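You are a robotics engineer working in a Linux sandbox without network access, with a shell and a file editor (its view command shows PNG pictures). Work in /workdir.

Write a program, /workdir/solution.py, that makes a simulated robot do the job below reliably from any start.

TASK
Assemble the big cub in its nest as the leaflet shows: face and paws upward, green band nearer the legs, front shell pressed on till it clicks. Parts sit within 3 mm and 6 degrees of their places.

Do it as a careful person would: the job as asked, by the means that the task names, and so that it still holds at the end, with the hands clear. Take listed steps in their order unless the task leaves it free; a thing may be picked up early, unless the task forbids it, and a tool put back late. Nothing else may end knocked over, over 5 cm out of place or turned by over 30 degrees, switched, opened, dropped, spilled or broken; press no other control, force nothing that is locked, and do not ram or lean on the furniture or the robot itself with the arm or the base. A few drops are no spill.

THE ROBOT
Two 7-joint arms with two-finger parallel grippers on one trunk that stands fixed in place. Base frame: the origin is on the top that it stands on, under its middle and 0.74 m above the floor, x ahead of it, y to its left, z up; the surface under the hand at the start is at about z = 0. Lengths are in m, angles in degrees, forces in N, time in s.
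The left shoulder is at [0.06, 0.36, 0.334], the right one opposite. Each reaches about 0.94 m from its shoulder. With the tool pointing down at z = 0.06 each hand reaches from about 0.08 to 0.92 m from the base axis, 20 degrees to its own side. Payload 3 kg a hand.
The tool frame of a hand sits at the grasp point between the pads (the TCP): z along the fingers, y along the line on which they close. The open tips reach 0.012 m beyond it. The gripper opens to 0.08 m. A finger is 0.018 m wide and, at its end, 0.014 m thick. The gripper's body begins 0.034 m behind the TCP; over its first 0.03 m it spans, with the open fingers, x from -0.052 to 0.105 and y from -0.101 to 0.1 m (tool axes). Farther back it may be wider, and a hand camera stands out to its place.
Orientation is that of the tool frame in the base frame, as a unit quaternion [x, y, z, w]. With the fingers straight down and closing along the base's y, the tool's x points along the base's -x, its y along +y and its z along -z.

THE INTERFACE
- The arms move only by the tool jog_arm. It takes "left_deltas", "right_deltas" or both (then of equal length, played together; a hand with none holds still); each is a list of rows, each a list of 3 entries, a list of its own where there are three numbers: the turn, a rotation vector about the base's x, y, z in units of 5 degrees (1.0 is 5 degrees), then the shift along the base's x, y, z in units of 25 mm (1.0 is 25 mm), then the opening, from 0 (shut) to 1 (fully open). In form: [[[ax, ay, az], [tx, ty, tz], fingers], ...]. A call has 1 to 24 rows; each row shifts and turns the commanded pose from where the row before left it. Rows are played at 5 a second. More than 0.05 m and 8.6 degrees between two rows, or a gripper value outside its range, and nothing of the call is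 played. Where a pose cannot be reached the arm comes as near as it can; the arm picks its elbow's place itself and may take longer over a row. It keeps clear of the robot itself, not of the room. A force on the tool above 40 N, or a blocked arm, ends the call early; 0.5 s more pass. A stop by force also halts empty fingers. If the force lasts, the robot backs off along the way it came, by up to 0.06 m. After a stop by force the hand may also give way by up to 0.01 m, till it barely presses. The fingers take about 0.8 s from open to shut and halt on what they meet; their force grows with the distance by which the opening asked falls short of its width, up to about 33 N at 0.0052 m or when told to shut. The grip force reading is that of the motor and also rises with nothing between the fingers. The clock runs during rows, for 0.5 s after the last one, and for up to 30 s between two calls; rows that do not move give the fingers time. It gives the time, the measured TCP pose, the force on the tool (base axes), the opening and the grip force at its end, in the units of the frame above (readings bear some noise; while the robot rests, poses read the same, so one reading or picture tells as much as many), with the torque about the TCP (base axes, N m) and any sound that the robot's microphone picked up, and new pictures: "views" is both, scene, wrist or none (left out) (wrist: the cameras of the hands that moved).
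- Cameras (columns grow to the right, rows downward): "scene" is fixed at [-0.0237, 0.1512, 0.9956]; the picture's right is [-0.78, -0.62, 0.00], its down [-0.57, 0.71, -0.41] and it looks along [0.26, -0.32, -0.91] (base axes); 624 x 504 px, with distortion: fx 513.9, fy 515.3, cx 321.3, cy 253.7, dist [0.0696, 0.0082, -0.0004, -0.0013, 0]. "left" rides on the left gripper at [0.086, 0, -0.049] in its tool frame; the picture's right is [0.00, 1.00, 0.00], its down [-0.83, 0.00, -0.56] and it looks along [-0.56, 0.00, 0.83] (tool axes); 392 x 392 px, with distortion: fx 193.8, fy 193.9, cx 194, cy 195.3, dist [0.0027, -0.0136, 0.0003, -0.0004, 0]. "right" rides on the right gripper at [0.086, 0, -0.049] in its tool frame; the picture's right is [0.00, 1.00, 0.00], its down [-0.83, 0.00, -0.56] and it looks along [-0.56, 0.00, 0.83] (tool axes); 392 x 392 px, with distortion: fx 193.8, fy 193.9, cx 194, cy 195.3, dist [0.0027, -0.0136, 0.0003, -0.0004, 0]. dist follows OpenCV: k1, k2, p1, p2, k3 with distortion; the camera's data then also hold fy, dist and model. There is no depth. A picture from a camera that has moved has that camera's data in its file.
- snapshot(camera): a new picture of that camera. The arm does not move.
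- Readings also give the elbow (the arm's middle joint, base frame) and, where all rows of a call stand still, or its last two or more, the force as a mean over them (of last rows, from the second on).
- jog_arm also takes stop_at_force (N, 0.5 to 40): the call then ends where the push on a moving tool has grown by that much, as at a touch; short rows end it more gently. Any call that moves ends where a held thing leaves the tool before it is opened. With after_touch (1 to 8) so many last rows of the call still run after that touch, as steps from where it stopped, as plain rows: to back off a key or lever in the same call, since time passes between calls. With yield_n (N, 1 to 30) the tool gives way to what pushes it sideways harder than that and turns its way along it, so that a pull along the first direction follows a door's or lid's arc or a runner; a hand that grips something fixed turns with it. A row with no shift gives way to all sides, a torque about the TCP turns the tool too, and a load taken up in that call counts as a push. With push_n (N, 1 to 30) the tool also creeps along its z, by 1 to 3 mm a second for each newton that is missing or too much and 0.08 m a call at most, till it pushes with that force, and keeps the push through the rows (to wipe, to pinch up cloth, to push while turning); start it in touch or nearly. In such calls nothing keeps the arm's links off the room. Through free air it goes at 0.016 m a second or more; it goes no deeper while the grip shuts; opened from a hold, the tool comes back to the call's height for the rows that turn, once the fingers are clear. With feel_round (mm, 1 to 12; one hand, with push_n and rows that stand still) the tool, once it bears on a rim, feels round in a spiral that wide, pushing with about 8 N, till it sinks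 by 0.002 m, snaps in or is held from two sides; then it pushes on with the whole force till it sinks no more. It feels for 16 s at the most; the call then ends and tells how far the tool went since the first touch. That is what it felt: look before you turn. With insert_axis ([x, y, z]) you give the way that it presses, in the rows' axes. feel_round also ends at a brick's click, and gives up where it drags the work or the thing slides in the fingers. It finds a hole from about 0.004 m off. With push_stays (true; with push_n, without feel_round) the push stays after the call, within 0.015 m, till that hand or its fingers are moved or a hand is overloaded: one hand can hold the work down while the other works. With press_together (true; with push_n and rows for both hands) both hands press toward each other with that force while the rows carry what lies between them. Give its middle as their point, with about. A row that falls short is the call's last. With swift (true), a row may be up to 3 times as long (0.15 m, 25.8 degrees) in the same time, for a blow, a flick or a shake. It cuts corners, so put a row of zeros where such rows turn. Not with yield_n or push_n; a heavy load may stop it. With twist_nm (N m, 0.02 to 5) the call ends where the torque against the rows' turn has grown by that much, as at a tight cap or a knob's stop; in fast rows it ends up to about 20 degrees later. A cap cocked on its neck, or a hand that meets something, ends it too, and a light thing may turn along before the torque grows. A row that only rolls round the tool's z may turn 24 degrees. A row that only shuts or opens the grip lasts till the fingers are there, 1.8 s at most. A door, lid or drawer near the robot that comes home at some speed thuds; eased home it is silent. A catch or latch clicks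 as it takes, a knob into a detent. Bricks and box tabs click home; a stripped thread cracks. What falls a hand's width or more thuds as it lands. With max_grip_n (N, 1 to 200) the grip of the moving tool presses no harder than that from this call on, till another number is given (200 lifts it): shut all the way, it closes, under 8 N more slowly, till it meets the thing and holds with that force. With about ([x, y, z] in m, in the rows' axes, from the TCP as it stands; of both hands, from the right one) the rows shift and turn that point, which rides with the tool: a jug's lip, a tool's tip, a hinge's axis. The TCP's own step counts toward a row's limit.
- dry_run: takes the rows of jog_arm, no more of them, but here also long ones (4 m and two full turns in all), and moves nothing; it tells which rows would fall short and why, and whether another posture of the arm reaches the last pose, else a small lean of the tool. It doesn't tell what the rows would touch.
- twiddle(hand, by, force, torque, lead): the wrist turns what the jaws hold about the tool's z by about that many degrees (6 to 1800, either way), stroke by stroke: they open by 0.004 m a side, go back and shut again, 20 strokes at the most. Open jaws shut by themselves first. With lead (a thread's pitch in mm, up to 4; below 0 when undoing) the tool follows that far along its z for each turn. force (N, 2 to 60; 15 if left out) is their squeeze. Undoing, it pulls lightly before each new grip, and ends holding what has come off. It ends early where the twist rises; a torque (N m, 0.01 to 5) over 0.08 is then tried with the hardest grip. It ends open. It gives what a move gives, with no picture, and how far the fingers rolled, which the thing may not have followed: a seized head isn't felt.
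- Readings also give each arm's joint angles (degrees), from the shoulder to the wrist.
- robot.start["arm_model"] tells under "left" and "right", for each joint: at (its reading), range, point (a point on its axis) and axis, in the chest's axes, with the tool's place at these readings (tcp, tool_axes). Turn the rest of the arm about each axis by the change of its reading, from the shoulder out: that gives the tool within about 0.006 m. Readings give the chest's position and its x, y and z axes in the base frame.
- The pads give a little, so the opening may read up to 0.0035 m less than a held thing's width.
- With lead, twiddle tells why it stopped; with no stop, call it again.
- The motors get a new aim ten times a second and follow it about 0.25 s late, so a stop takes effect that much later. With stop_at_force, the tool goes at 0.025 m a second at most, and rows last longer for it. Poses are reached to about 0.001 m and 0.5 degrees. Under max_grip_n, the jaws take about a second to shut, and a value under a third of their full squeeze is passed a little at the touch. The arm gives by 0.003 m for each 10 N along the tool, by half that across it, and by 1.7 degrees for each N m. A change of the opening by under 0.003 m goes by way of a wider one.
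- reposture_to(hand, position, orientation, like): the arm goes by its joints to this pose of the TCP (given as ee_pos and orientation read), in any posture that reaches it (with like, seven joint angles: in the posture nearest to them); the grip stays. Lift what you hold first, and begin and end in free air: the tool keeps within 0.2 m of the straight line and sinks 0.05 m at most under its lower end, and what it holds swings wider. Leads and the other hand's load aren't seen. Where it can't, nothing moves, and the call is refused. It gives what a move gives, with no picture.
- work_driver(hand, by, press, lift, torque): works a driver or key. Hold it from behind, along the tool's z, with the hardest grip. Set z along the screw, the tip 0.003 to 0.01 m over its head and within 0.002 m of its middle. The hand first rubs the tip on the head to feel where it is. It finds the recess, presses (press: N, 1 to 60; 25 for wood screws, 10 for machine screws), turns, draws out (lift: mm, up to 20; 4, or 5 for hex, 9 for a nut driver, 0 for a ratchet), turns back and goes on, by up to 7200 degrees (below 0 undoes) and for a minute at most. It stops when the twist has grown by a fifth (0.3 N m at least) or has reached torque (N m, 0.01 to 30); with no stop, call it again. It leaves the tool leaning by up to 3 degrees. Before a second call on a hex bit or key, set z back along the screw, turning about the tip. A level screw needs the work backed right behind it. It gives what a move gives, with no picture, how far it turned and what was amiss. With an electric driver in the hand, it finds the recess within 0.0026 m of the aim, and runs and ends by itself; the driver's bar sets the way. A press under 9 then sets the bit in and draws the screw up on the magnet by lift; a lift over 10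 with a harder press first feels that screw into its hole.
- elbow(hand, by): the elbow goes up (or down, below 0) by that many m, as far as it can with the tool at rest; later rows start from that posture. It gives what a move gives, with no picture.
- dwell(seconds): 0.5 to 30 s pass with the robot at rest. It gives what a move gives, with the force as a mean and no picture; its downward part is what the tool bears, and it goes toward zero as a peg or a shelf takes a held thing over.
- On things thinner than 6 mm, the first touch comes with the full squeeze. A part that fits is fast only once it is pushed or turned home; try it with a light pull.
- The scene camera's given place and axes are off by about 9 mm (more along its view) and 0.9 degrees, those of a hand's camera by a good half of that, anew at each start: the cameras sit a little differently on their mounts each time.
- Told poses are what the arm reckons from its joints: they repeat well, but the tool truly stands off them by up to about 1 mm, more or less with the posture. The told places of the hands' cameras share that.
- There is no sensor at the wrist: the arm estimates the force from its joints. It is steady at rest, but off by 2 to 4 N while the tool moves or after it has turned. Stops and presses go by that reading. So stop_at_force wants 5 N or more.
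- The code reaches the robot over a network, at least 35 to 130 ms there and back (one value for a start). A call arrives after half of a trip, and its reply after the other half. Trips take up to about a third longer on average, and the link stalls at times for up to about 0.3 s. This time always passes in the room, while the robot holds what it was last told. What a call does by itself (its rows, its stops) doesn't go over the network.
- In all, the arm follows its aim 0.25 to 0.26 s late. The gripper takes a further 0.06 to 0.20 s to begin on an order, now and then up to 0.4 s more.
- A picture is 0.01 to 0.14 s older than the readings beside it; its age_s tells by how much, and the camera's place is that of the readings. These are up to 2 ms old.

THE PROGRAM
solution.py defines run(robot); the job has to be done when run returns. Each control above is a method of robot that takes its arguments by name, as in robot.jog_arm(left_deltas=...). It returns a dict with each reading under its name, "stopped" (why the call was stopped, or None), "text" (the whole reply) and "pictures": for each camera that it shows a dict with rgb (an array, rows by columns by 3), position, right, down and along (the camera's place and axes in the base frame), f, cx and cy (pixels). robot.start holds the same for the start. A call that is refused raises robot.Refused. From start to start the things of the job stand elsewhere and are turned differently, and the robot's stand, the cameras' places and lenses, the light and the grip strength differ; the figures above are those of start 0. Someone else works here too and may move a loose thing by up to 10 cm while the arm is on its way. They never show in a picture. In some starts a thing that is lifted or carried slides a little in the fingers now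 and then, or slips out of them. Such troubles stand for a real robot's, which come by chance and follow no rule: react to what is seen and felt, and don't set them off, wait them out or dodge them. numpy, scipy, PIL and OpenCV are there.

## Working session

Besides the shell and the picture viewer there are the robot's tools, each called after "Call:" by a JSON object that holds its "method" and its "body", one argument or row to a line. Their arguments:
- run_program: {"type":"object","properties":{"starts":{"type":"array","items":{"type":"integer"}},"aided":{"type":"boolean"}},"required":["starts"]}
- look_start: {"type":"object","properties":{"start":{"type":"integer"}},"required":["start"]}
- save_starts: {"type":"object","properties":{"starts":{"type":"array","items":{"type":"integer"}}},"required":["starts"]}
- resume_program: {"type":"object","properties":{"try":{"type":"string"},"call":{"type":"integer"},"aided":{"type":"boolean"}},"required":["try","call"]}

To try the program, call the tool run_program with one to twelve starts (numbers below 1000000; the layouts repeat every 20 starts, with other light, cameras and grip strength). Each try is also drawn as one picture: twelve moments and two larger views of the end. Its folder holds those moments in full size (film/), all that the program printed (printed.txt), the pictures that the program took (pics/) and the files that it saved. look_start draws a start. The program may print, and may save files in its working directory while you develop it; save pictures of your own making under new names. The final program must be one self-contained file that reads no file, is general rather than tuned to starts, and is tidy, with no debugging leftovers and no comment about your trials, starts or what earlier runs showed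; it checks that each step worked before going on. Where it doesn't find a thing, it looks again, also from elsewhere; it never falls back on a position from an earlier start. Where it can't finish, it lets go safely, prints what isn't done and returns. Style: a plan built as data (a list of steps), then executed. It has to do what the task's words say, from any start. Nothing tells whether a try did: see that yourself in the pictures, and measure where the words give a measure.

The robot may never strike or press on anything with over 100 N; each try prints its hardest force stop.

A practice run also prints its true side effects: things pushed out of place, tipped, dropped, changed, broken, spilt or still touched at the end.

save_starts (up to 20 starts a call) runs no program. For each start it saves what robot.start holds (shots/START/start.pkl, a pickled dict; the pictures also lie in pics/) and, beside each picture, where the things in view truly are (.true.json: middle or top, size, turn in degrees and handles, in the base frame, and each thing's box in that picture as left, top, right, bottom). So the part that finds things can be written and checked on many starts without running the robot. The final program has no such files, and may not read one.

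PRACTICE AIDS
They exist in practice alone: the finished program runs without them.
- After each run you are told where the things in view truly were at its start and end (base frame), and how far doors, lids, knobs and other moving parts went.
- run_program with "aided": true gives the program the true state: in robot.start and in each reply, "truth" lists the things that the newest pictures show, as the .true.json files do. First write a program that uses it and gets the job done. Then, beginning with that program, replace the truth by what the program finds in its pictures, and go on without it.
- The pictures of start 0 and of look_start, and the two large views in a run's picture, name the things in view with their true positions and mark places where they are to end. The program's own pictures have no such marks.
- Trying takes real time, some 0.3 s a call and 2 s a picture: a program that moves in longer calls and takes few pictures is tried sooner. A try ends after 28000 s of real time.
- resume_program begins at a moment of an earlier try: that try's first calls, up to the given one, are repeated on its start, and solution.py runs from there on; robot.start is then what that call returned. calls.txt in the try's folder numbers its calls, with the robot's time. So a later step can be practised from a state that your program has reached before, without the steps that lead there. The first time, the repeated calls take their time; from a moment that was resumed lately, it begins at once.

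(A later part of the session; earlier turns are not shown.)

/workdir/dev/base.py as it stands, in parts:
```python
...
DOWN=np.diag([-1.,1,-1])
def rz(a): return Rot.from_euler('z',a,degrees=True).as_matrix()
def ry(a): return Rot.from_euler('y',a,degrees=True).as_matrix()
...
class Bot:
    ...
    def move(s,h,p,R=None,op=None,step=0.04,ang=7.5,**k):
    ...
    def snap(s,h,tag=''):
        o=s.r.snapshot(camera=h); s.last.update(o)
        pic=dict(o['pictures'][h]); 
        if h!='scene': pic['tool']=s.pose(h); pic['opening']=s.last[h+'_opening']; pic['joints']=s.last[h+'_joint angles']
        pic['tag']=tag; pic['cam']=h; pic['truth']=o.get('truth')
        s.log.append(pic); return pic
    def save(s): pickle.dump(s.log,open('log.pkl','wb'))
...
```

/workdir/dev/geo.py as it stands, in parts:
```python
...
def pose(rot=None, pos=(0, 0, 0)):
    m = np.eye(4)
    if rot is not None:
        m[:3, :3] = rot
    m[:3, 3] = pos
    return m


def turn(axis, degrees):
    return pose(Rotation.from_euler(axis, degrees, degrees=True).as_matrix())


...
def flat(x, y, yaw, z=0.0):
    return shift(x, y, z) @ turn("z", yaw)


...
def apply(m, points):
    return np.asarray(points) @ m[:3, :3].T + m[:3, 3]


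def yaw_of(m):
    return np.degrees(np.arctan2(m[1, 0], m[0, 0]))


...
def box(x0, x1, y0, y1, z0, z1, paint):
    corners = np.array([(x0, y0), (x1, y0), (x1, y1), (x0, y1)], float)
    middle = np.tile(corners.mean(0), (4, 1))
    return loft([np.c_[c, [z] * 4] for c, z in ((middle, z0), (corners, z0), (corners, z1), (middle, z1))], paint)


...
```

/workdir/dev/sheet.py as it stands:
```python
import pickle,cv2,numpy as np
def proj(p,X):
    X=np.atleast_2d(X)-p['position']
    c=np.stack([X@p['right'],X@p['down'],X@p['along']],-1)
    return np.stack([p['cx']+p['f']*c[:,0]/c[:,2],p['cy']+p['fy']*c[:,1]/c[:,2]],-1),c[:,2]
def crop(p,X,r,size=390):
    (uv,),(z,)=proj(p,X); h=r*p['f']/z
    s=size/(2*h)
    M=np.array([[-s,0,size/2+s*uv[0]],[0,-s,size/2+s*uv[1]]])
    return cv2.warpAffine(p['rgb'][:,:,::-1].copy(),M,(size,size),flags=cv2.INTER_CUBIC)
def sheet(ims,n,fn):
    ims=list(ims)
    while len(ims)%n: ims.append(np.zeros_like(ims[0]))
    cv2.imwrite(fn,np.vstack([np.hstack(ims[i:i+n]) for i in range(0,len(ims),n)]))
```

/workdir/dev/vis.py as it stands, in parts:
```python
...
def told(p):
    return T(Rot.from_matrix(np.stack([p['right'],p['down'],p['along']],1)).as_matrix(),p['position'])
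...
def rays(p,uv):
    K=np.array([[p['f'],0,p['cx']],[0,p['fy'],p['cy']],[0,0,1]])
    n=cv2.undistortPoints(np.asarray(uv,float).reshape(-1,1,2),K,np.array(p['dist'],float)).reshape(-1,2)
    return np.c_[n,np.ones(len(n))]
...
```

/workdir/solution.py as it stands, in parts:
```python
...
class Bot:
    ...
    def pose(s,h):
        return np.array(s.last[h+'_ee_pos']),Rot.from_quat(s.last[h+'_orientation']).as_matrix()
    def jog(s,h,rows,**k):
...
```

View /workdir/v/a.png

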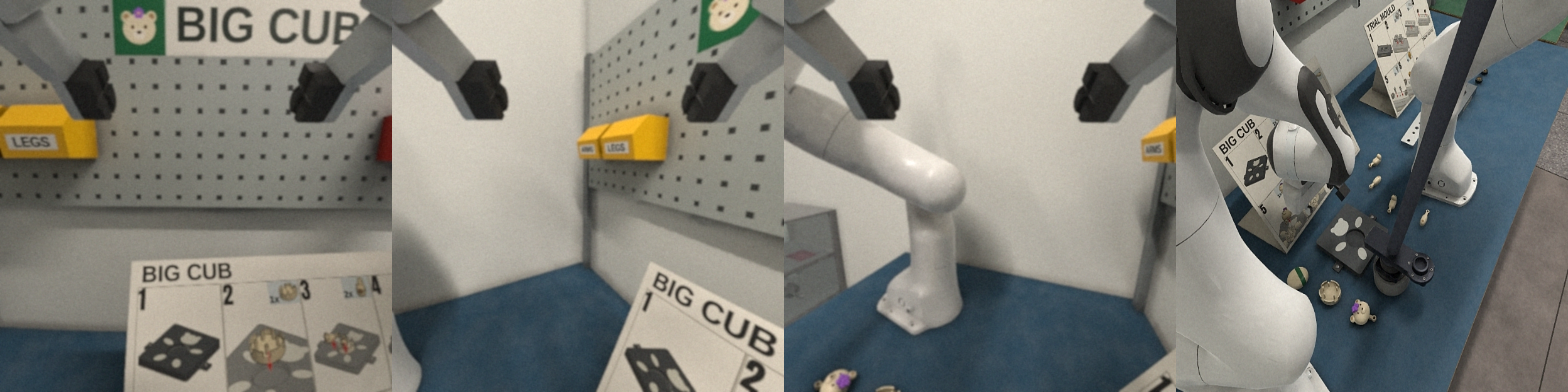

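View /workdir/v/b.png

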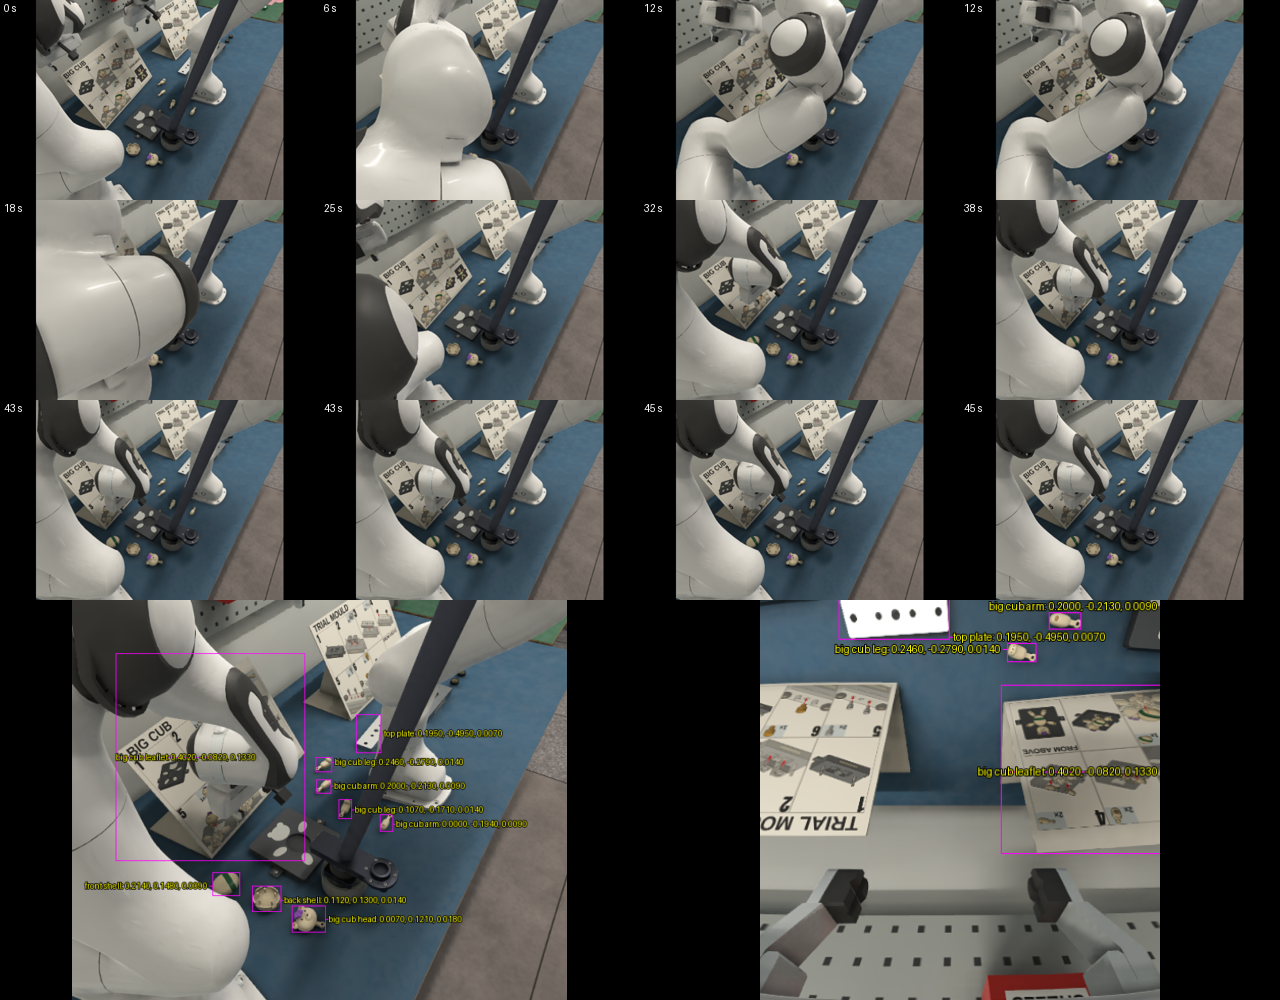

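```bash
cd /workdir/dev; cat > m4.py <<'EOF'
from vis import *
L=pickle.load(open('../runs/005_start15/log.pkl','rb'))
def ray(p,u,v,H=np.eye(4)):
    C=told(p)@H; return C[:3,3],C[:3,:3]@rays(p,[[391-u,391-v]])[0]
def pl(p,u,v,ax,val,H=np.eye(4)):
    o,d=ray(p,u,v,H); return o+d*(val-o[ax])/d[ax]
print('corner',pl(L[1],193,265,2,0),pl(L[2],350,300,2,0),pl(L[2],125,254,2,0),'front edge',pl(L[0],60,328,2,0))
def tri(rs):
    A=np.zeros((3,3));b=np.zeros(3)
    for o,d in rs:
        d=d/np.linalg.norm(d);M=np.eye(3)-np.outer(d,d);A+=M;b+=M@o
    return np.linalg.solve(A,b)
print('bin',tri([ray(L[0],83,124),ray(L[1],631-392,125)]),tri([ray(L[0],96,104),ray(L[1],667-392,116)]),tri([ray(L[0],83,158),ray(L[1],631-392,160)]))
print('leaflet top',tri([ray(L[0],132,262),ray(L[1],650-392,263)]))
L=pickle.load(open('../runs/004_start6/log.pkl','rb')); H=np.load('H6.npy')
R=lambda i,u,v: ray(L[i],u-392*(i%3),v-392*(i//3),H)
print('bracket front top mid',tri([R(0,305,203),R(2,986,143),R(4,593,578),R(3,180,566)]))
print('bracket corners',tri([R(2,967,143),R(4,579,578)]),tri([R(2,1005,143),R(4,607,578)]))
print('foot',pl(L[2],985-784,208,2,0,H),pl(L[2],956-784,196,2,0,H),pl(L[2],1013-784,196,2,0,H))
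print('pole',tri([R(1,641,100),R(2,985,80)]),tri([R(1,641,120),R(3,152,500)]),tri([R(3,141,430),R(4,594,430)]))
for i,u,v in [(4,486,560),(4,487,590),(4,465,622),(4,430,635),(4,700,560),(4,702,590),(4,725,620),(4,760,635),(4,600,549)]: print(pl(L[i],u-392,v-392,2,0,H))
EOF
python3 m4.py; python3 -c "
import pickle,numpy as np
for i in (0,6,15):
    d=pickle.load(open(f'../shots/{i}/start.pkl','rb'))
    for h in ('left','right'): print(d['arm_model'][h]['point'][0],d['arm_model'][h]['range'],d['arm_model'][h]['axis'][0])
"
```

```text
corner [0.5761 0.5505 0.    ] [ 0.5801  0.5626 -0.    ] [-0.2089  0.5696  0.    ] front edge [0.5893 0.3761 0.    ]
bin [0.4471 0.1861 0.4372] [0.5706 0.2279 0.48  ] [0.4621 0.1995 0.393 ]
leaflet top [0.4534 0.1415 0.2499]
bracket front top mid [0.0753 0.0005 0.1092]
bracket corners [ 0.0565 -0.0231  0.1048] [0.0572 0.0289 0.1047]
foot [0.0456 0.0027 0.    ] [ 0.001  -0.0492  0.    ] [0.0017 0.0542 0.    ]
pole [-0.0119  0.0018  0.1845] [-0.0146  0.0032  0.167 ] [-0.1047  0.0152  0.281 ]
[-0.0899 -0.2956  0.    ]
[ 0.0117 -0.2628  0.    ]
[ 0.0985 -0.2876  0.    ]
[ 0.129  -0.3548  0.    ]
[-0.0808  0.3     0.    ]
[0.0182 0.2728 0.    ]
[ 0.0991  0.2976 -0.    ]
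[0.135  0.3592 0.    ]
[-0.1279  0.0261  0.    ]
[0.06, 0.36, 0.0] [[-164.0, 164.0], [-99.0, 99.0], [-164.0, 164.0], [6.0, 174.0], [-164.0, 164.0], [-33.0, 179.0], [-209.0, 119.0]] [0.0, 0.0, -1.0]
[0.06, -0.36, 0.0] [[-164.0, 164.0], [-99.0, 99.0], [-164.0, 164.0], [6.0, 174.0], [-164.0, 164.0], [-33.0, 179.0], [-209.0, 119.0]] [0.0, 0.0, 1.0]
[0.06, 0.36, 0.0] [[-164.0, 164.0], [-99.0, 99.0], [-164.0, 164.0], [6.0, 174.0], [-164.0, 164.0], [-33.0, 179.0], [-209.0, 119.0]] [0.0, 0.0, -1.0]
[0.06, -0.36, 0.0] [[-164.0, 164.0], [-99.0, 99.0], [-164.0, 164.0], [6.0, 174.0], [-164.0, 164.0], [-33.0, 179.0], [-209.0, 119.0]] [0.0, 0.0, 1.0]
[0.06, 0.36, 0.0] [[-164.0, 164.0], [-99.0, 99.0], [-164.0, 164.0], [6.0, 174.0], [-164.0, 164.0], [-33.0, 179.0], [-209.0, 119.0]] [0.0, 0.0, -1.0]
[0.06, -0.36, 0.0] [[-164.0, 164.0], [-99.0, 99.0], [-164.0, 164.0], [6.0, 174.0], [-164.0, 164.0], [-33.0, 179.0], [-209.0, 119.0]] [0.0, 0.0, 1.0]
```

```bash
cd /workdir; cat > dev/e5.py <<'EOF'
def run(robot):
    b=Bot(robot)
    b.move('right',[0.35,-0.3,0.38])
    b.move('left',[0.35,0.3,0.38])
    b.move('left',[0.3,0.12,0.15])
    b.move('right',[0.3,-0.2,0.2],rz(90)@ry(-50)@DOWN)
    for yaw,op in [(0,1),(-45,1),(-90,1),(-90,0.3),(-135,1),(-180,1),(-270,1)]:
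        b.move('left',[0.3,0.12,0.15],rz(yaw)@DOWN,op); robot.dwell(seconds=0.5); b.snap('right'); print(b.last['left_joint angles'])
    b.move('left',[0.3,0.2,0.3],rz(-170)@DOWN); b.move('left',[0.3,0.2,0.3],rz(-45)@ry(-45)@DOWN)
    for op in (1,0.6,0.25,0):
        b.move('left',[0.3,0.2,0.3],op=op); robot.dwell(seconds=1); b.snap('left')
    b.move('left',[0.4,0.36,0.5],DOWN,1)
    b.move('right',[0.2,-0.15,0.12],rz(135)@ry(-45)@DOWN); robot.dwell(seconds=0.5); b.snap('right')
    b.move('right',[0.12,-0.13,0.12],rz(110)@ry(-45)@DOWN); robot.dwell(seconds=0.5); b.snap('right')
    b.save()
EOF
cat dev/base.py dev/e5.py > solution.py
```

```text
(no output)
```

Call:
{"method": "run_program", "body": {
  "starts": [6],
  "aided": true
}}

```text
start 6: the program ran to its end; ended at 55 s after 46 calls; force stops 0; side effects: none; picture: runs/006_start6/film.png
truly, at the start (base frame, m): back shell middle [0.22, 0.196, 0.014], turned -104.0 degrees; big cub arm middle [0.265, -0.2, 0.009], turned 63.0 degrees; big cub arm middle [0.093, 0.162, 0.009], turned -34.0 degrees; big cub leg middle [0.167, -0.136, 0.014], turned -47.0 degrees; big cub leg middle [0.422, -0.199, 0.014], turned 76.0 degrees; big cub head middle [0.351, 0.338, 0.018], turned -83.0 degrees; front shell middle [0.332, 0.187, 0.009], turned -105.0 degrees; big cub leaflet middle [0.512, 0.069, 0.133], turned -98.0 degrees
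truly, at the end (base frame, m): back shell middle [0.22, 0.196, 0.014], turned -104.0 degrees; big cub arm middle [0.265, -0.2, 0.009], turned 63.0 degrees; big cub arm middle [0.093, 0.162, 0.009], turned -34.0 degrees; big cub leg middle [0.167, -0.136, 0.014], turned -47.0 degrees; big cub leg middle [0.422, -0.199, 0.014], turned 76.0 degrees; big cub head middle [0.351, 0.338, 0.018], turned -83.0 degrees; front shell middle [0.332, 0.187, 0.009], turned -105.0 degrees; top plate middle [0.295, -0.445, 0.007], turned -87.0 degrees; cavity insert middle [0.205, -0.437, 0.011], turned -96.0 degrees; cavity insert middle [0.205, -0.505, 0.011], turned -82.0 degrees; big cub leaflet middle [0.512, 0.069, 0.133], turned -98.0 degrees
[11.1, -17.2, 39.4, 166.2, 22.7, 29.2, 29.3]
[19.1, -16.2, 30.3, 166.6, 17.3, 28.5, -12.1]
[26.3, -15.1, 21.8, 166.7, 12.0, 28.0, -53.3]
[26.2, -15.0, 21.8, 166.8, 12.0, 27.8, -53.4]
[33.5, -14.9, 13.5, 167.2, 7.1, 27.0, -94.7]
[38.3, -14.3, 7.9, 167.0, 4.2, 27.1, -137.8]
[79.0, -17.3, -39.5, 166.2, -23.8, 29.4, -208.1]
```

```bash
cd /workdir; d=$(ls -d runs/* | tail -1); python3 -c "
import sys; sys.path.insert(0,'dev')
from sheet import *
L=pickle.load(open('$d/log.pkl','rb'))
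sheet([p['rgb'][::-1,::-1,::-1] for i,p in enumerate(L) if i not in (4,)],4,'v/a.png')"
```

```text
(no output)
```

View /workdir/v/a.png

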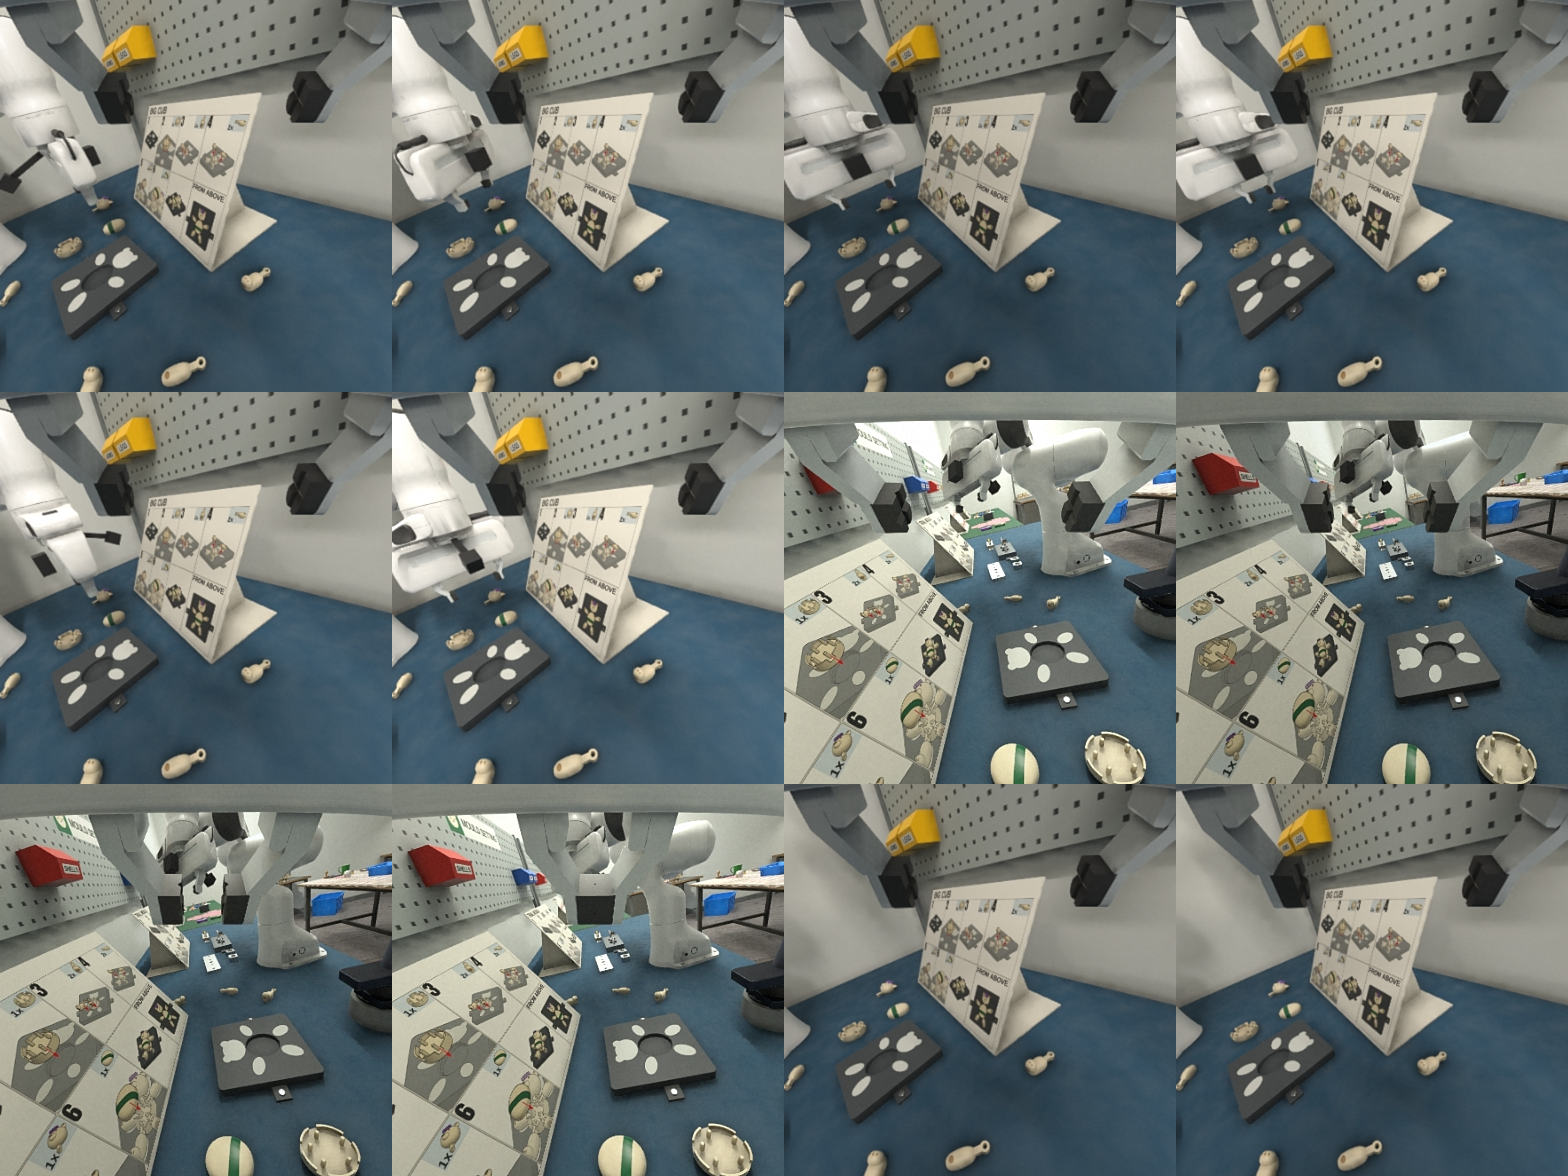

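```bash
cd /workdir/dev; cat > kin.py <<'EOF'
from geo import *
import heapq


# ---------------------------------------------------------------- the arms and the room

DOWN = turn("y", 180)  # fingers straight down, the hand's camera towards the robot
MOUNT = pose(Rotation.from_matrix([[0, -0.82706, -0.56213], [1, 0, 0], [0, -0.56213, 0.82706]]).as_matrix(),
             (0.086, 0, -0.0488))  # a hand's camera in its tool frame, as told
FULL_OPENING = 0.08
TIP = 0.012  # how far the fingertips reach beyond the TCP

# Balls (x, y, z, radius) that cover the hand, in the tool frame, and one finger, from its pad's face.
HAND_BALLS = np.array([(0, y, z, 0.024) for y in np.linspace(-0.078, 0.078, 7) for z in (-0.057, -0.08)]
                      + [(0.087, 0, -0.053, 0.02), (0.05, 0, -0.08, 0.016), (-0.033, 0, -0.065, 0.024),
                         (0, 0, -0.13, 0.048), (-0.06, 0, -0.122, 0.032)])
FINGER_BALLS = np.array([(x, y, z, 0.0045) for x in (-0.0048, 0.0048) for y in (0.004, 0.010) for z in (0.0078, 0)]
                        + [(0, 0.012, -0.011, 0.011), (0, 0.017, -0.026, 0.012)])


def box_gap(points, low, high):
    """Signed distance of points from an upright box."""
    d = np.maximum(np.asarray(low) - points, points - high)
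    return np.linalg.norm(np.maximum(d, 0), axis=-1) + np.minimum(d.max(-1), 0)


def post_gap(points, radius, top):
    """Signed distance of points from a cylinder that stands on the origin."""
    side, above = np.hypot(points[..., 0], points[..., 1]) - radius, points[..., 2] - top
    return np.hypot(np.maximum(side, 0), np.maximum(above, 0)) + np.minimum(np.maximum(side, above), 0)


def mast_gap(points):
    return np.minimum.reduce([post_gap(points, 0.05, 0.07), post_gap(points, 0.02, 2.0),
                              box_gap(points, (-0.09, -0.028, 0.07), (0.06, 0.028, 0.11))])


def ball_gaps(a, ra, b, rb):
    """The least gap between two sets of balls, for each leading index."""
    d = (a * a).sum(-1)[..., :, None] + (b * b).sum(-1)[..., None, :] - 2 * a @ np.swapaxes(b, -1, -2)
    return (np.sqrt(np.maximum(d, 0)) - ra[:, None] - rb).min((-1, -2))


class Linkage:
    """One arm's kinematics. Postures are arrays of seven joint angles in degrees, many at a time."""

    def __init__(self, start, side):
        model = start["arm_model"][side]
        chest = pose(np.array(start["chest axes"]).T, start["chest position"])
        self.at, self.limits = np.array(model["at"]), np.array(model["range"]) + (3, -3)
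        self.pivots, self.axes = apply(chest, model["point"]), np.array(model["axis"]) @ chest[:3, :3].T
        self.axes /= np.linalg.norm(self.axes, axis=1, keepdims=True)
        self.tool_at = pose(Rotation.from_quat(start[side + "_orientation"]).as_matrix(), start[side + "_ee_pos"])
        self.cross = np.cross(np.eye(3), self.axes[:, None])
        shoulder, upper, elbow, wrist, flange = self.pivots[[0, 2, 3, 4, 6]]
        across, up = self.axes[[1, 3, 5]], np.array([0, 0, 1.0])
        fore = self.axes[4] * np.sign(self.axes[4] @ (wrist - elbow))
        foot = shoulder * (1, 1, 0)
        balls = [(0, foot + d, r) for d, r in (((0, 0, 0.04), 0.076), ((-0.05, 0, 0.02), 0.088),
                                                ((-0.09, 0, 0.02), 0.07), ((0, 0, 0.12), 0.064))]
        balls += [(1, shoulder - up * d, 0.06) for d in (0.14, 0.07)]
        balls += [(1, shoulder + across[0] * d, 0.06) for d in (-0.07, 0, 0.07)]
        balls += [(2, shoulder + (upper - shoulder) * k, 0.06) for k in (0.25, 0.45, 0.65)]
        balls += [(3, (shoulder + 5 * upper + 6 * elbow) / 12, 0.06)]
        balls += [(3, elbow + across[1] * d, 0.058) for d in (-0.055, 0, 0.055)]
        balls += [(5, wrist - fore * d + across[2] * e, r) for d, e, r in (
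            (0.31, 0, 0.06), (0.24, 0, 0.058), (0.18, 0.045, 0.048), (0.12, 0.08, 0.036), (0.06, 0.09, 0.038),
            (0, 0.078, 0.052), (0, 0.01, 0.054))]
        balls += [(6, flange - self.tool_at[:3, 2] * d, 0.048) for d in (0.09, 0.14)]
        balls += [(7, apply(self.tool_at, b[:3]), b[3]) for b in HAND_BALLS]
        self.link, self.balls, self.radii = (np.array(v) for v in zip(*balls))

    def frames(self, postures):
        """How each link has moved from its place at the start."""
        a = np.radians(np.atleast_2d(postures) - self.at)[..., None, None]
        steps = np.tile(np.eye(4), (len(a), 7, 1, 1))
        steps[..., :3, :3] += np.sin(a) * self.cross + (1 - np.cos(a)) * (self.cross @ self.cross)
        steps[..., :3, 3] = self.pivots - (steps[..., :3, :3] @ self.pivots[..., None])[..., 0]
        out = np.tile(np.eye(4), (len(a), 8, 1, 1))
        for i in range(7):
            out[:, i + 1] = out[:, i] @ steps[:, i]
        return out

    def tool(self, postures):
        return self.frames(postures)[:, 7] @ self.tool_at

    def body(self, postures):
        """The tool's poses and the centres of the balls that cover the arm."""
        frames = self.frames(postures)
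        own = frames[:, self.link]
        return frames[:, 7] @ self.tool_at, (own[..., :3, :3] @ self.balls[..., None])[..., 0] + own[..., :3, 3]

    def solve(self, targets, seeds, rounds=30):
        """From each seed a posture that reaches its target, and whether it does."""
        q = np.clip(np.atleast_2d(seeds), *self.limits.T).astype(float)
        for _ in range(rounds + 1):
            frames = self.frames(q)
            tool = frames[:, 7] @ self.tool_at
            spin = Rotation.from_matrix(targets[..., :3, :3] @ np.swapaxes(tool[:, :3, :3], 1, 2)).as_rotvec()
            error = np.c_[targets[..., :3, 3] - tool[:, :3, 3], 0.3 * spin]
            reached = np.linalg.norm(error, axis=1) < 5e-4
            if reached.all():
                break
            axes = (frames[:, :7, :3, :3] @ self.axes[..., None])[..., 0]
            pivots = (frames[:, :7, :3, :3] @ self.pivots[..., None])[..., 0] + frames[:, :7, :3, 3]
            jac = np.concatenate([np.cross(axes, tool[:, None, :3, 3] - pivots), 0.3 * axes], 2)
            for _ in range(2):
                step = (jac @ np.linalg.solve(np.swapaxes(jac, 1, 2) @ jac + 2e-4 * np.eye(6), error[..., None]))[..., 0]
                jac[((q <= self.limits[:, 0]) & (step < 0)) | ((q >= self.limits[:, 1]) & (step > 0))] = 0
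            step *= np.minimum(1, 0.5 / (np.abs(step).max(1, keepdims=True) + 1e-9))
            q = np.clip(q + np.degrees(step) * ~reached[:, None], *self.limits.T)
        return q, reached

    def own_gap(self, balls, other_balls, other_radii):
        """How clear postures are of the arm's own root, of the mast and of the other arm."""
        root, far, moving = self.link <= 2, self.link >= 6, self.link >= 2
        wrist = (self.link == 5) & (np.linalg.norm(self.balls - self.pivots[4], axis=1) < 0.13)
        far = far | wrist
        return np.minimum.reduce([
            ball_gaps(balls[:, far], self.radii[far], balls[:, root], self.radii[root]),
            ball_gaps(balls[:, moving], self.radii[moving], other_balls, other_radii),
            (mast_gap(balls[:, moving]) - self.radii[moving]).min(1)])
EOF
cat > e6.py <<'EOF'
def run(robot):
    import pickle,re
    rng=np.random.default_rng(1)
    K={s:Linkage(robot.start,s) for s in('left','right')}
    last=dict(robot.start)
    def cur(h): return pose(Rotation.from_quat(last[h+'_orientation']).as_matrix(),last[h+'_ee_pos'])
    def row(a,b): return [(Rotation.from_matrix(b[:3,:3]@a[:3,:3].T).as_rotvec(degrees=True)/5).tolist(),((b[:3,3]-a[:3,3])/0.025).tolist(),0.5]
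    def rep(h,M,q):
        o=robot.reposture_to(hand=h,position=M[:3,3].tolist(),orientation=Rotation.from_matrix(M[:3,:3]).as_quat().tolist(),like=list(map(float,q))); last.update(o)
        print('rep',np.round(q,1),o[h+'_joint angles'],(K[h].tool(o[h+'_joint angles'])[0]-cur(h))[:3,3].round(4))
    for h,s in(('left',1),('right',-1)):
        M=flat(0.33,0.36*s,0,0.55)@DOWN; q,ok=K[h].solve(M,[0,-40,0,130,0,90,0]); rep(h,M,q[0])
    out=[]
    for h,s in(('left',1),('right',-1)):
        oth='right' if h=='left' else 'left'
        ob=K[oth].body(last[oth+'_joint angles'])[1][0]
        M=flat(0.28,0.05*s,0,0.2)@DOWN; q,ok=K[h].solve(M,[55,-10,0,150,0,40,55]); rep(h,M,q[0])
        n=0
        while n<70:
            P=flat(rng.uniform(-0.02,0.25),rng.uniform(-0.38,0.38),rng.uniform(-180,180),0.015)@DOWN
            seeds=rng.uniform([-100,-80,-160,60,-160,-30,-209],[160,80,160,174,160,120,119],(300,7))
            q,ok=K[h].solve(P,seeds,40)
            if not ok.any(): continue
            g=K[h].own_gap(K[h].body(q[ok])[1],ob,K[oth].radii)
            if not -0.025<g.max()<0.03: continue
            n+=1
            o=robot.dry_run(**{h+'_deltas':[row(cur(h),P)]})
            res='no' if 'no clear' in o['text'] else 'yes'
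            out.append((h,P,g.max(),q[ok][g.argmax()],res)); print(h,P[:2,3].round(3),round(yaw_of(P@DOWN)),round(g.max()*1000),res,q[ok][g.argmax()].round(),o['text'][30:110])
        M=flat(0.33,0.36*s,0,0.55)@DOWN; q,ok=K[h].solve(M,[0,-40,0,130,0,90,0]); rep(h,M,q[0])
    pickle.dump(out,open('probe.pkl','wb'))
EOF
cat > mk.sh <<'EOF'
#!/bin/bash
# concatenate modules into solution.py
cd /workdir/dev; cat "$@" | grep -v -E '^from (geo|kin|shapes|see|room|job) import' > ../solution.py
EOF
chmod +x mk.sh; ./mk.sh geo.py kin.py e6.py
```

```text
(no output)
```

Call:
{"method": "run_program", "body": {
  "starts": [6],
  "aided": true
}}

```text
start 6: the program ran to its end; ended at 63 s after 146 calls; force stops 0; side effects: none; picture: runs/007_start6/film.png
truly, at the start (base frame, m): back shell middle [0.22, 0.196, 0.014], turned -104.0 degrees; big cub arm middle [0.265, -0.2, 0.009], turned 63.0 degrees; big cub arm middle [0.093, 0.162, 0.009], turned -34.0 degrees; big cub leg middle [0.167, -0.136, 0.014], turned -47.0 degrees; big cub leg middle [0.422, -0.199, 0.014], turned 76.0 degrees; big cub head middle [0.351, 0.338, 0.018], turned -83.0 degrees; front shell middle [0.332, 0.187, 0.009], turned -105.0 degrees; big cub leaflet middle [0.512, 0.069, 0.133], turned -98.0 degrees
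truly, at the end (base frame, m): back shell middle [0.22, 0.196, 0.014], turned -104.0 degrees; big cub arm middle [0.265, -0.2, 0.009], turned 63.0 degrees; big cub arm middle [0.093, 0.162, 0.009], turned -34.0 degrees; big cub leg middle [0.167, -0.136, 0.014], turned -47.0 degrees; big cub leg middle [0.422, -0.199, 0.014], turned 76.0 degrees; big cub head middle [0.351, 0.338, 0.018], turned -83.0 degrees; front shell middle [0.332, 0.187, 0.009], turned -105.0 degrees
 -0.105] 6 -25 no [-31. -20. 159. 162.  97.   7.  26.] ow 1 (row 1: the arm would meet the robot's body; short by 0.084 m and 2.0 degre
right [ 0.003 -0.113] -152 -18 no [-158.  -32. -127.  165. -102.   25.  -35.] ow 1 (row 1: joint 7 at its end (1 is at the shoulder); short by 0.132 m and 60.
right [ 0.081 -0.036] 167 -23 yes [  95.   19.    2.  162.   45.   -1. -116.] 
right [ 0.088 -0.072] -66 -18 yes [-157.  -25. -140.  160.  -92.   16. -142.] 
right [0.033 0.197] 160 -5 no [  20.   96.   79.  117. -100.   83.  -22.] ow 1 (row 1: the arm would meet the robot's body; short by 0.039 m and 15.0 degr
right [ 0.154 -0.087] 84 29 yes [-16.  42.  60. 161. -98.  36.  52.] 
right [ 0.068 -0.196] -148 15 no [100.  18.  -2. 164. 161.   2.  84.] ow 1 (row 1: joint 4 at its end (1 is at the shoulder); short by 0.148 m and 69.
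right [0.154 0.031] 66 17 yes [  90.   38.  -20.  120. -152.  -26. -197.] 
right [ 0.1   -0.096] -115 -4 yes [-160.  -24. -142.  163.  -98.   15.  -91.] ow 1 (row 1: the arm would meet the robot's body; short by 0.044 m and 19.0 degr
right [0.013 0.093] -124 -5 yes [  -2.  -80.  109.  135.   96.   70. -192.] ow 1 (row 1: the arm would meet the robot's body; short by 0.172 m and 60.0 degr
right [ 0.08  -0.068] 111 -11 yes [-161.   90.  -66.  163.  114.   84.  -77.] 
right [0.19  0.238] -137 6 no [  13.   96.   80.  105.  -98.   82. -104.] ow 1 (row 1: the arm would meet the robot's body; short by 0.133 m and 52.0 degr
right [ 0.019 -0.214] 70 -25 no [  90.   18.    4.  166. -161.    4. -175.] ow 1 (row 1: joint 4 at its end (1 is at the shoulder); short by 0.198 m and 38.
right [ 0.109 -0.042] -38 -22 no [ 156.  -85. -112.  158. -109.   78. -186.] ow 1 (row 1: the arm would meet the robot's body; short by 0.021 m and 3.0 degre
right [ 0.089 -0.112] -78 -8 yes [ 161.  -53. -116.  167. -107.   49. -136.] 
right [ 0.109 -0.082] 91 15 yes [ 26.  23.  33. 161. -92.  12.  58.] 
right [0.185 0.203] 52 30 no [ 38.  46.  37. 116. -49.  35.  58.] ow 1 (row 1: the arm would meet the robot's body; short by 0.004 m and 1.0 degre
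right [ 0.131 -0.02 ] -163 0 yes [  73.   19.   -0.  161.  -19.    0. -104.] ow 1 (row 1: the arm would meet the robot's body; short by 0.092 m and 63.0 degr
right [ 0.145 -0.254] -151 -10 no [  15.   17.   15.  171. -149.    8.  -30.] ow 1 (row 1: joint 4 at its end (1 is at the shoulder); short by 0.152 m and 74.
rep [  0.  -48.2  -0.  127.7   0.  100.5  -0. ] [-0.1, -48.4, -0.1, 127.9, 0.1, 100.2, -0.1] [ 0.0002 -0.0004 -0.0002]
```

```bash
cd /workdir; d=$(ls -d runs/* | tail -1); grep rep $d/printed.txt; python3 -c "
import pickle,numpy as np,sys
sys.path.insert(0,'dev')
from kin import *
o=pickle.load(open('$d/probe.pkl','rb'))
o.sort(key=lambda r:r[2])
for h,P,g,q,res in o: print(h[0],P[:2,3].round(2),round(yaw_of(P@DOWN)),round(g*1000),res,end=' | ')
"
```

```text
rep [ -0.  -48.2   0.  127.8   0.  100.4   0. ] [-0.1, -48.4, 0.1, 127.8, 0.0, 100.4, 0.0] [ 0.0001 -0.0001  0.0005]
rep [  0.  -48.2  -0.  127.7   0.  100.5  -0. ] [-0.1, -48.4, 0.0, 127.9, 0.1, 100.2, -0.1] [ 0.0002 -0.0001  0.0002]
rep [ 5.480e+01 -1.600e+01 -2.000e-01  1.583e+02 -1.000e-01  3.760e+01
rep [ -0.  -48.2   0.  127.8   0.  100.4   0. ] [0.1, -48.3, -0.2, 127.8, 0.0, 100.4, 0.0] [-0.0001  0.0004  0.    ]
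rep [ 54.8 -16.   -0.2 158.3  -0.   37.7  54.6] [52.6, -16.1, 2.3, 158.5, 0.9, 37.5, 54.1] [-0.0001 -0.0003 -0.0003]
rep [  0.  -48.2  -0.  127.7   0.  100.5  -0. ] [-0.1, -48.4, -0.1, 127.9, 0.1, 100.2, -0.1] [ 0.0002 -0.0004 -0.0002]
r [ 0.02 -0.21] 70 -25 no | r [-0.02 -0.1 ] 6 -25 no | r [ 0.16 -0.29] -156 -25 no | l [0.01 0.07] 94 -24 no | l [0.12 0.06] -52 -24 yes | l [ 0.05 -0.04] -94 -24 no | r [ 0.03 -0.1 ] 26 -24 no | r [0.04 0.1 ] 153 -24 no | r [ 0.08 -0.04] 167 -23 yes | l [ 0.05 -0.23] 43 -23 no | r [0.17 0.25] -37 -22 no | r [ 0.15 -0.26] -139 -22 no | r [0.15 0.25] -76 -22 no | r [0.05 0.08] 34 -22 no | r [0.  0.1] -153 -22 no | r [0.09 0.06] 58 -22 no | l [ 0.09 -0.05] -50 -22 no | r [ 0.02 -0.09] -53 -22 no | r [ 0.08 -0.06] -110 -22 no | r [ 0.11 -0.04] -38 -22 no | l [ 0.07 -0.22] 159 -21 no | r [0.1  0.06] 12 -21 no | r [0.02 0.1 ] 138 -20 no | l [-0.   -0.23] -144 -20 no | r [ 0.12 -0.23] 87 -20 no | l [0.03 0.23] 87 -19 no | l [ 0.08 -0.21] -2 -18 no | r [ 0.09 -0.07] -66 -18 yes | r [ 0.   -0.11] -152 -18 no | l [ 0.18 -0.3 ] 148 -17 no | r [-0.02  0.11] 157 -17 no | r [-0.   -0.23] -139 -17 no | l [ 0.1 -0.1] -149 -16 yes | l [-0.01 -0.1 ] -49 -15 no | l [ 0.15 -0.25] -124 -14 no | r [0.11 0.21] -168 -12 no | r [ 0.08 -0.07] 111 -11 yes | l [0.05 0.13] 54 -11 yes | l [ 0.07 -0.21] 17 -11 no | l [ 0.14 -0.27] 4 -11 no | l [ 0.08 -0.23] -123 -11 no | l [ 0.14 -0.05] -119 -11 yes | r [0.13 0.03] 82 -10 yes | r [-0.01  0.21] 11 -10 no | r [-0.02 -0.09] 61 -10 yes | r [ 0.15 -0.25] -151 -10 no | l [ 0.09 -0.22] -116 -9 no | r [ 0.09 -0.11] -78 -8 yes | r [0.2 0.3] 44 -8 no | r [0.04 0.12] -102 -8 yes | l [0.21 0.36] 113 -8 no | r [ 0.21 -0.37] -68 -7 no | r [0.11 0.22] -137 -7 no | r [ 0.13 -0.23] -129 -6 no | r [0.01 0.09] -124 -5 yes | l [0.12 0.2 ]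 -85 -5 no | r [0.03 0.2 ] 160 -5 no | l [0.18 0.29] 124 -4 no | r [ 0.1 -0.1] -115 -4 yes | r [ 0.07 -0.08] -98 -4 yes | r [ 0.12 -0.01] -154 -4 yes | l [0.03 0.14] 63 -4 yes | r [0.05 0.13] 174 -4 no | r [0.15 0.03] -98 -3 yes | r [ 0.13 -0.  ] -170 -3 yes | r [0.22 0.3 ] 62 -2 no | l [0.22 0.37] -112 -2 no | r [ 0.14 -0.  ] -56 -1 yes | l [ 0.06 -0.09] 155 0 yes | r [ 0.  -0.1] 110 0 yes | l [ 0.11 -0.23] -83 0 no | l [ 0.11 -0.19] 75 0 no | r [ 0.13 -0.02] -163 0 yes | l [0.2  0.26] -50 0 no | l [0.08 0.1 ] -99 0 yes | l [ 0.01 -0.19] 165 1 no | l [ 0.12 -0.21] 45 1 no | l [ 0.22 -0.37] 114 1 no | l [0.15 0.08] 120 2 yes | l [ 0.12 -0.23] -87 2 no | l [ 0.13 -0.03] 145 2 yes | l [ 0.15 -0.22] 163 2 no | r [ 0.04 -0.12] -22 2 yes | l [ 0.19 -0.38] 128 3 no | r [0.18 0.29] 101 4 no | l [ 0.14 -0.08] 44 4 yes | l [0.15 0.25] 99 4 no | l [0.08 0.11] 5 4 yes | r [0.11 0.11] -56 4 yes | l [0.21 0.37] -161 4 yes | l [ 0.08 -0.21] -147 5 no | l [ 0.14 -0.24] 94 5 no | l [ 0.01 -0.21] -37 6 no | r [0.19 0.24] -137 6 no | l [ 0.09 -0.19] 151 7 no | l [ 0.08 -0.11] 170 7 yes | r [ 0.1  -0.19] 52 7 no | l [0.17 0.27] -86 7 no | l [0.16 0.09] 36 7 yes | l [0.23 0.35] 110 9 no | l [ 0.21 -0.3 ] -13 10 no | l [ 0.14 -0.2 ] -45 10 no | l [ 0.2  -0.24] 56 12 no | r [-0.01  0.12] -63 12 no | l [0.15 0.22] -116 12 no | l [ 0.24 -0.33] -83 12 no | r [0.24 0.34] 74 12 no | l [-0.    0.16] -94 14 no | l [ 0.06 -0.15] -165 14 yes | r [ 0.07 -0.2 ] -148 15 no | r [ 0.11 -0.08] 91 15 yes | l [0.1  0.19] -44 17 no | l [ 0.09 -0.1 ] 148 17 yes | l [ 0.03 -0.11] 132 17 yes | r [ 0.1  -0.14] 35 17 yes | r [0.15 0.03] 66 17 yes | r [0.25 0.35] 101 18 no | r [ 0.14 -0.22] 98 19 no | r [0.18 0.24] -97 20 no | l [ 0.11 -0.2 ] -97 20 yes | l [0.16 0.22] 139 20 yes | l [0.11 0.17] -80 20 no | r [ 0.02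 -0.18] 51 22 no | l [ 0.08 -0.16] -80 24 yes | l [ 0.07 -0.18] -88 24 yes | r [ 0.2  -0.26] -88 24 no | r [ 0.13 -0.05] -160 25 yes | r [0.07 0.15] -70 25 yes | l [0.19 0.21] -126 25 no | l [ 0.09 -0.19] -148 25 no | l [0.17 0.05] 45 26 yes | r [ 0.19 -0.24] 5 26 no | r [0.23 0.31] -172 28 yes | r [0.16 0.03] -29 28 yes | l [-0.02  0.16] 40 29 yes | l [0.1 0.2] 70 29 yes | r [0.01 0.15] 126 29 yes | l [0.14 0.08] -90 29 yes | r [ 0.15 -0.09] 84 29 yes | r [0.18 0.2 ] 52 30 no | 
```

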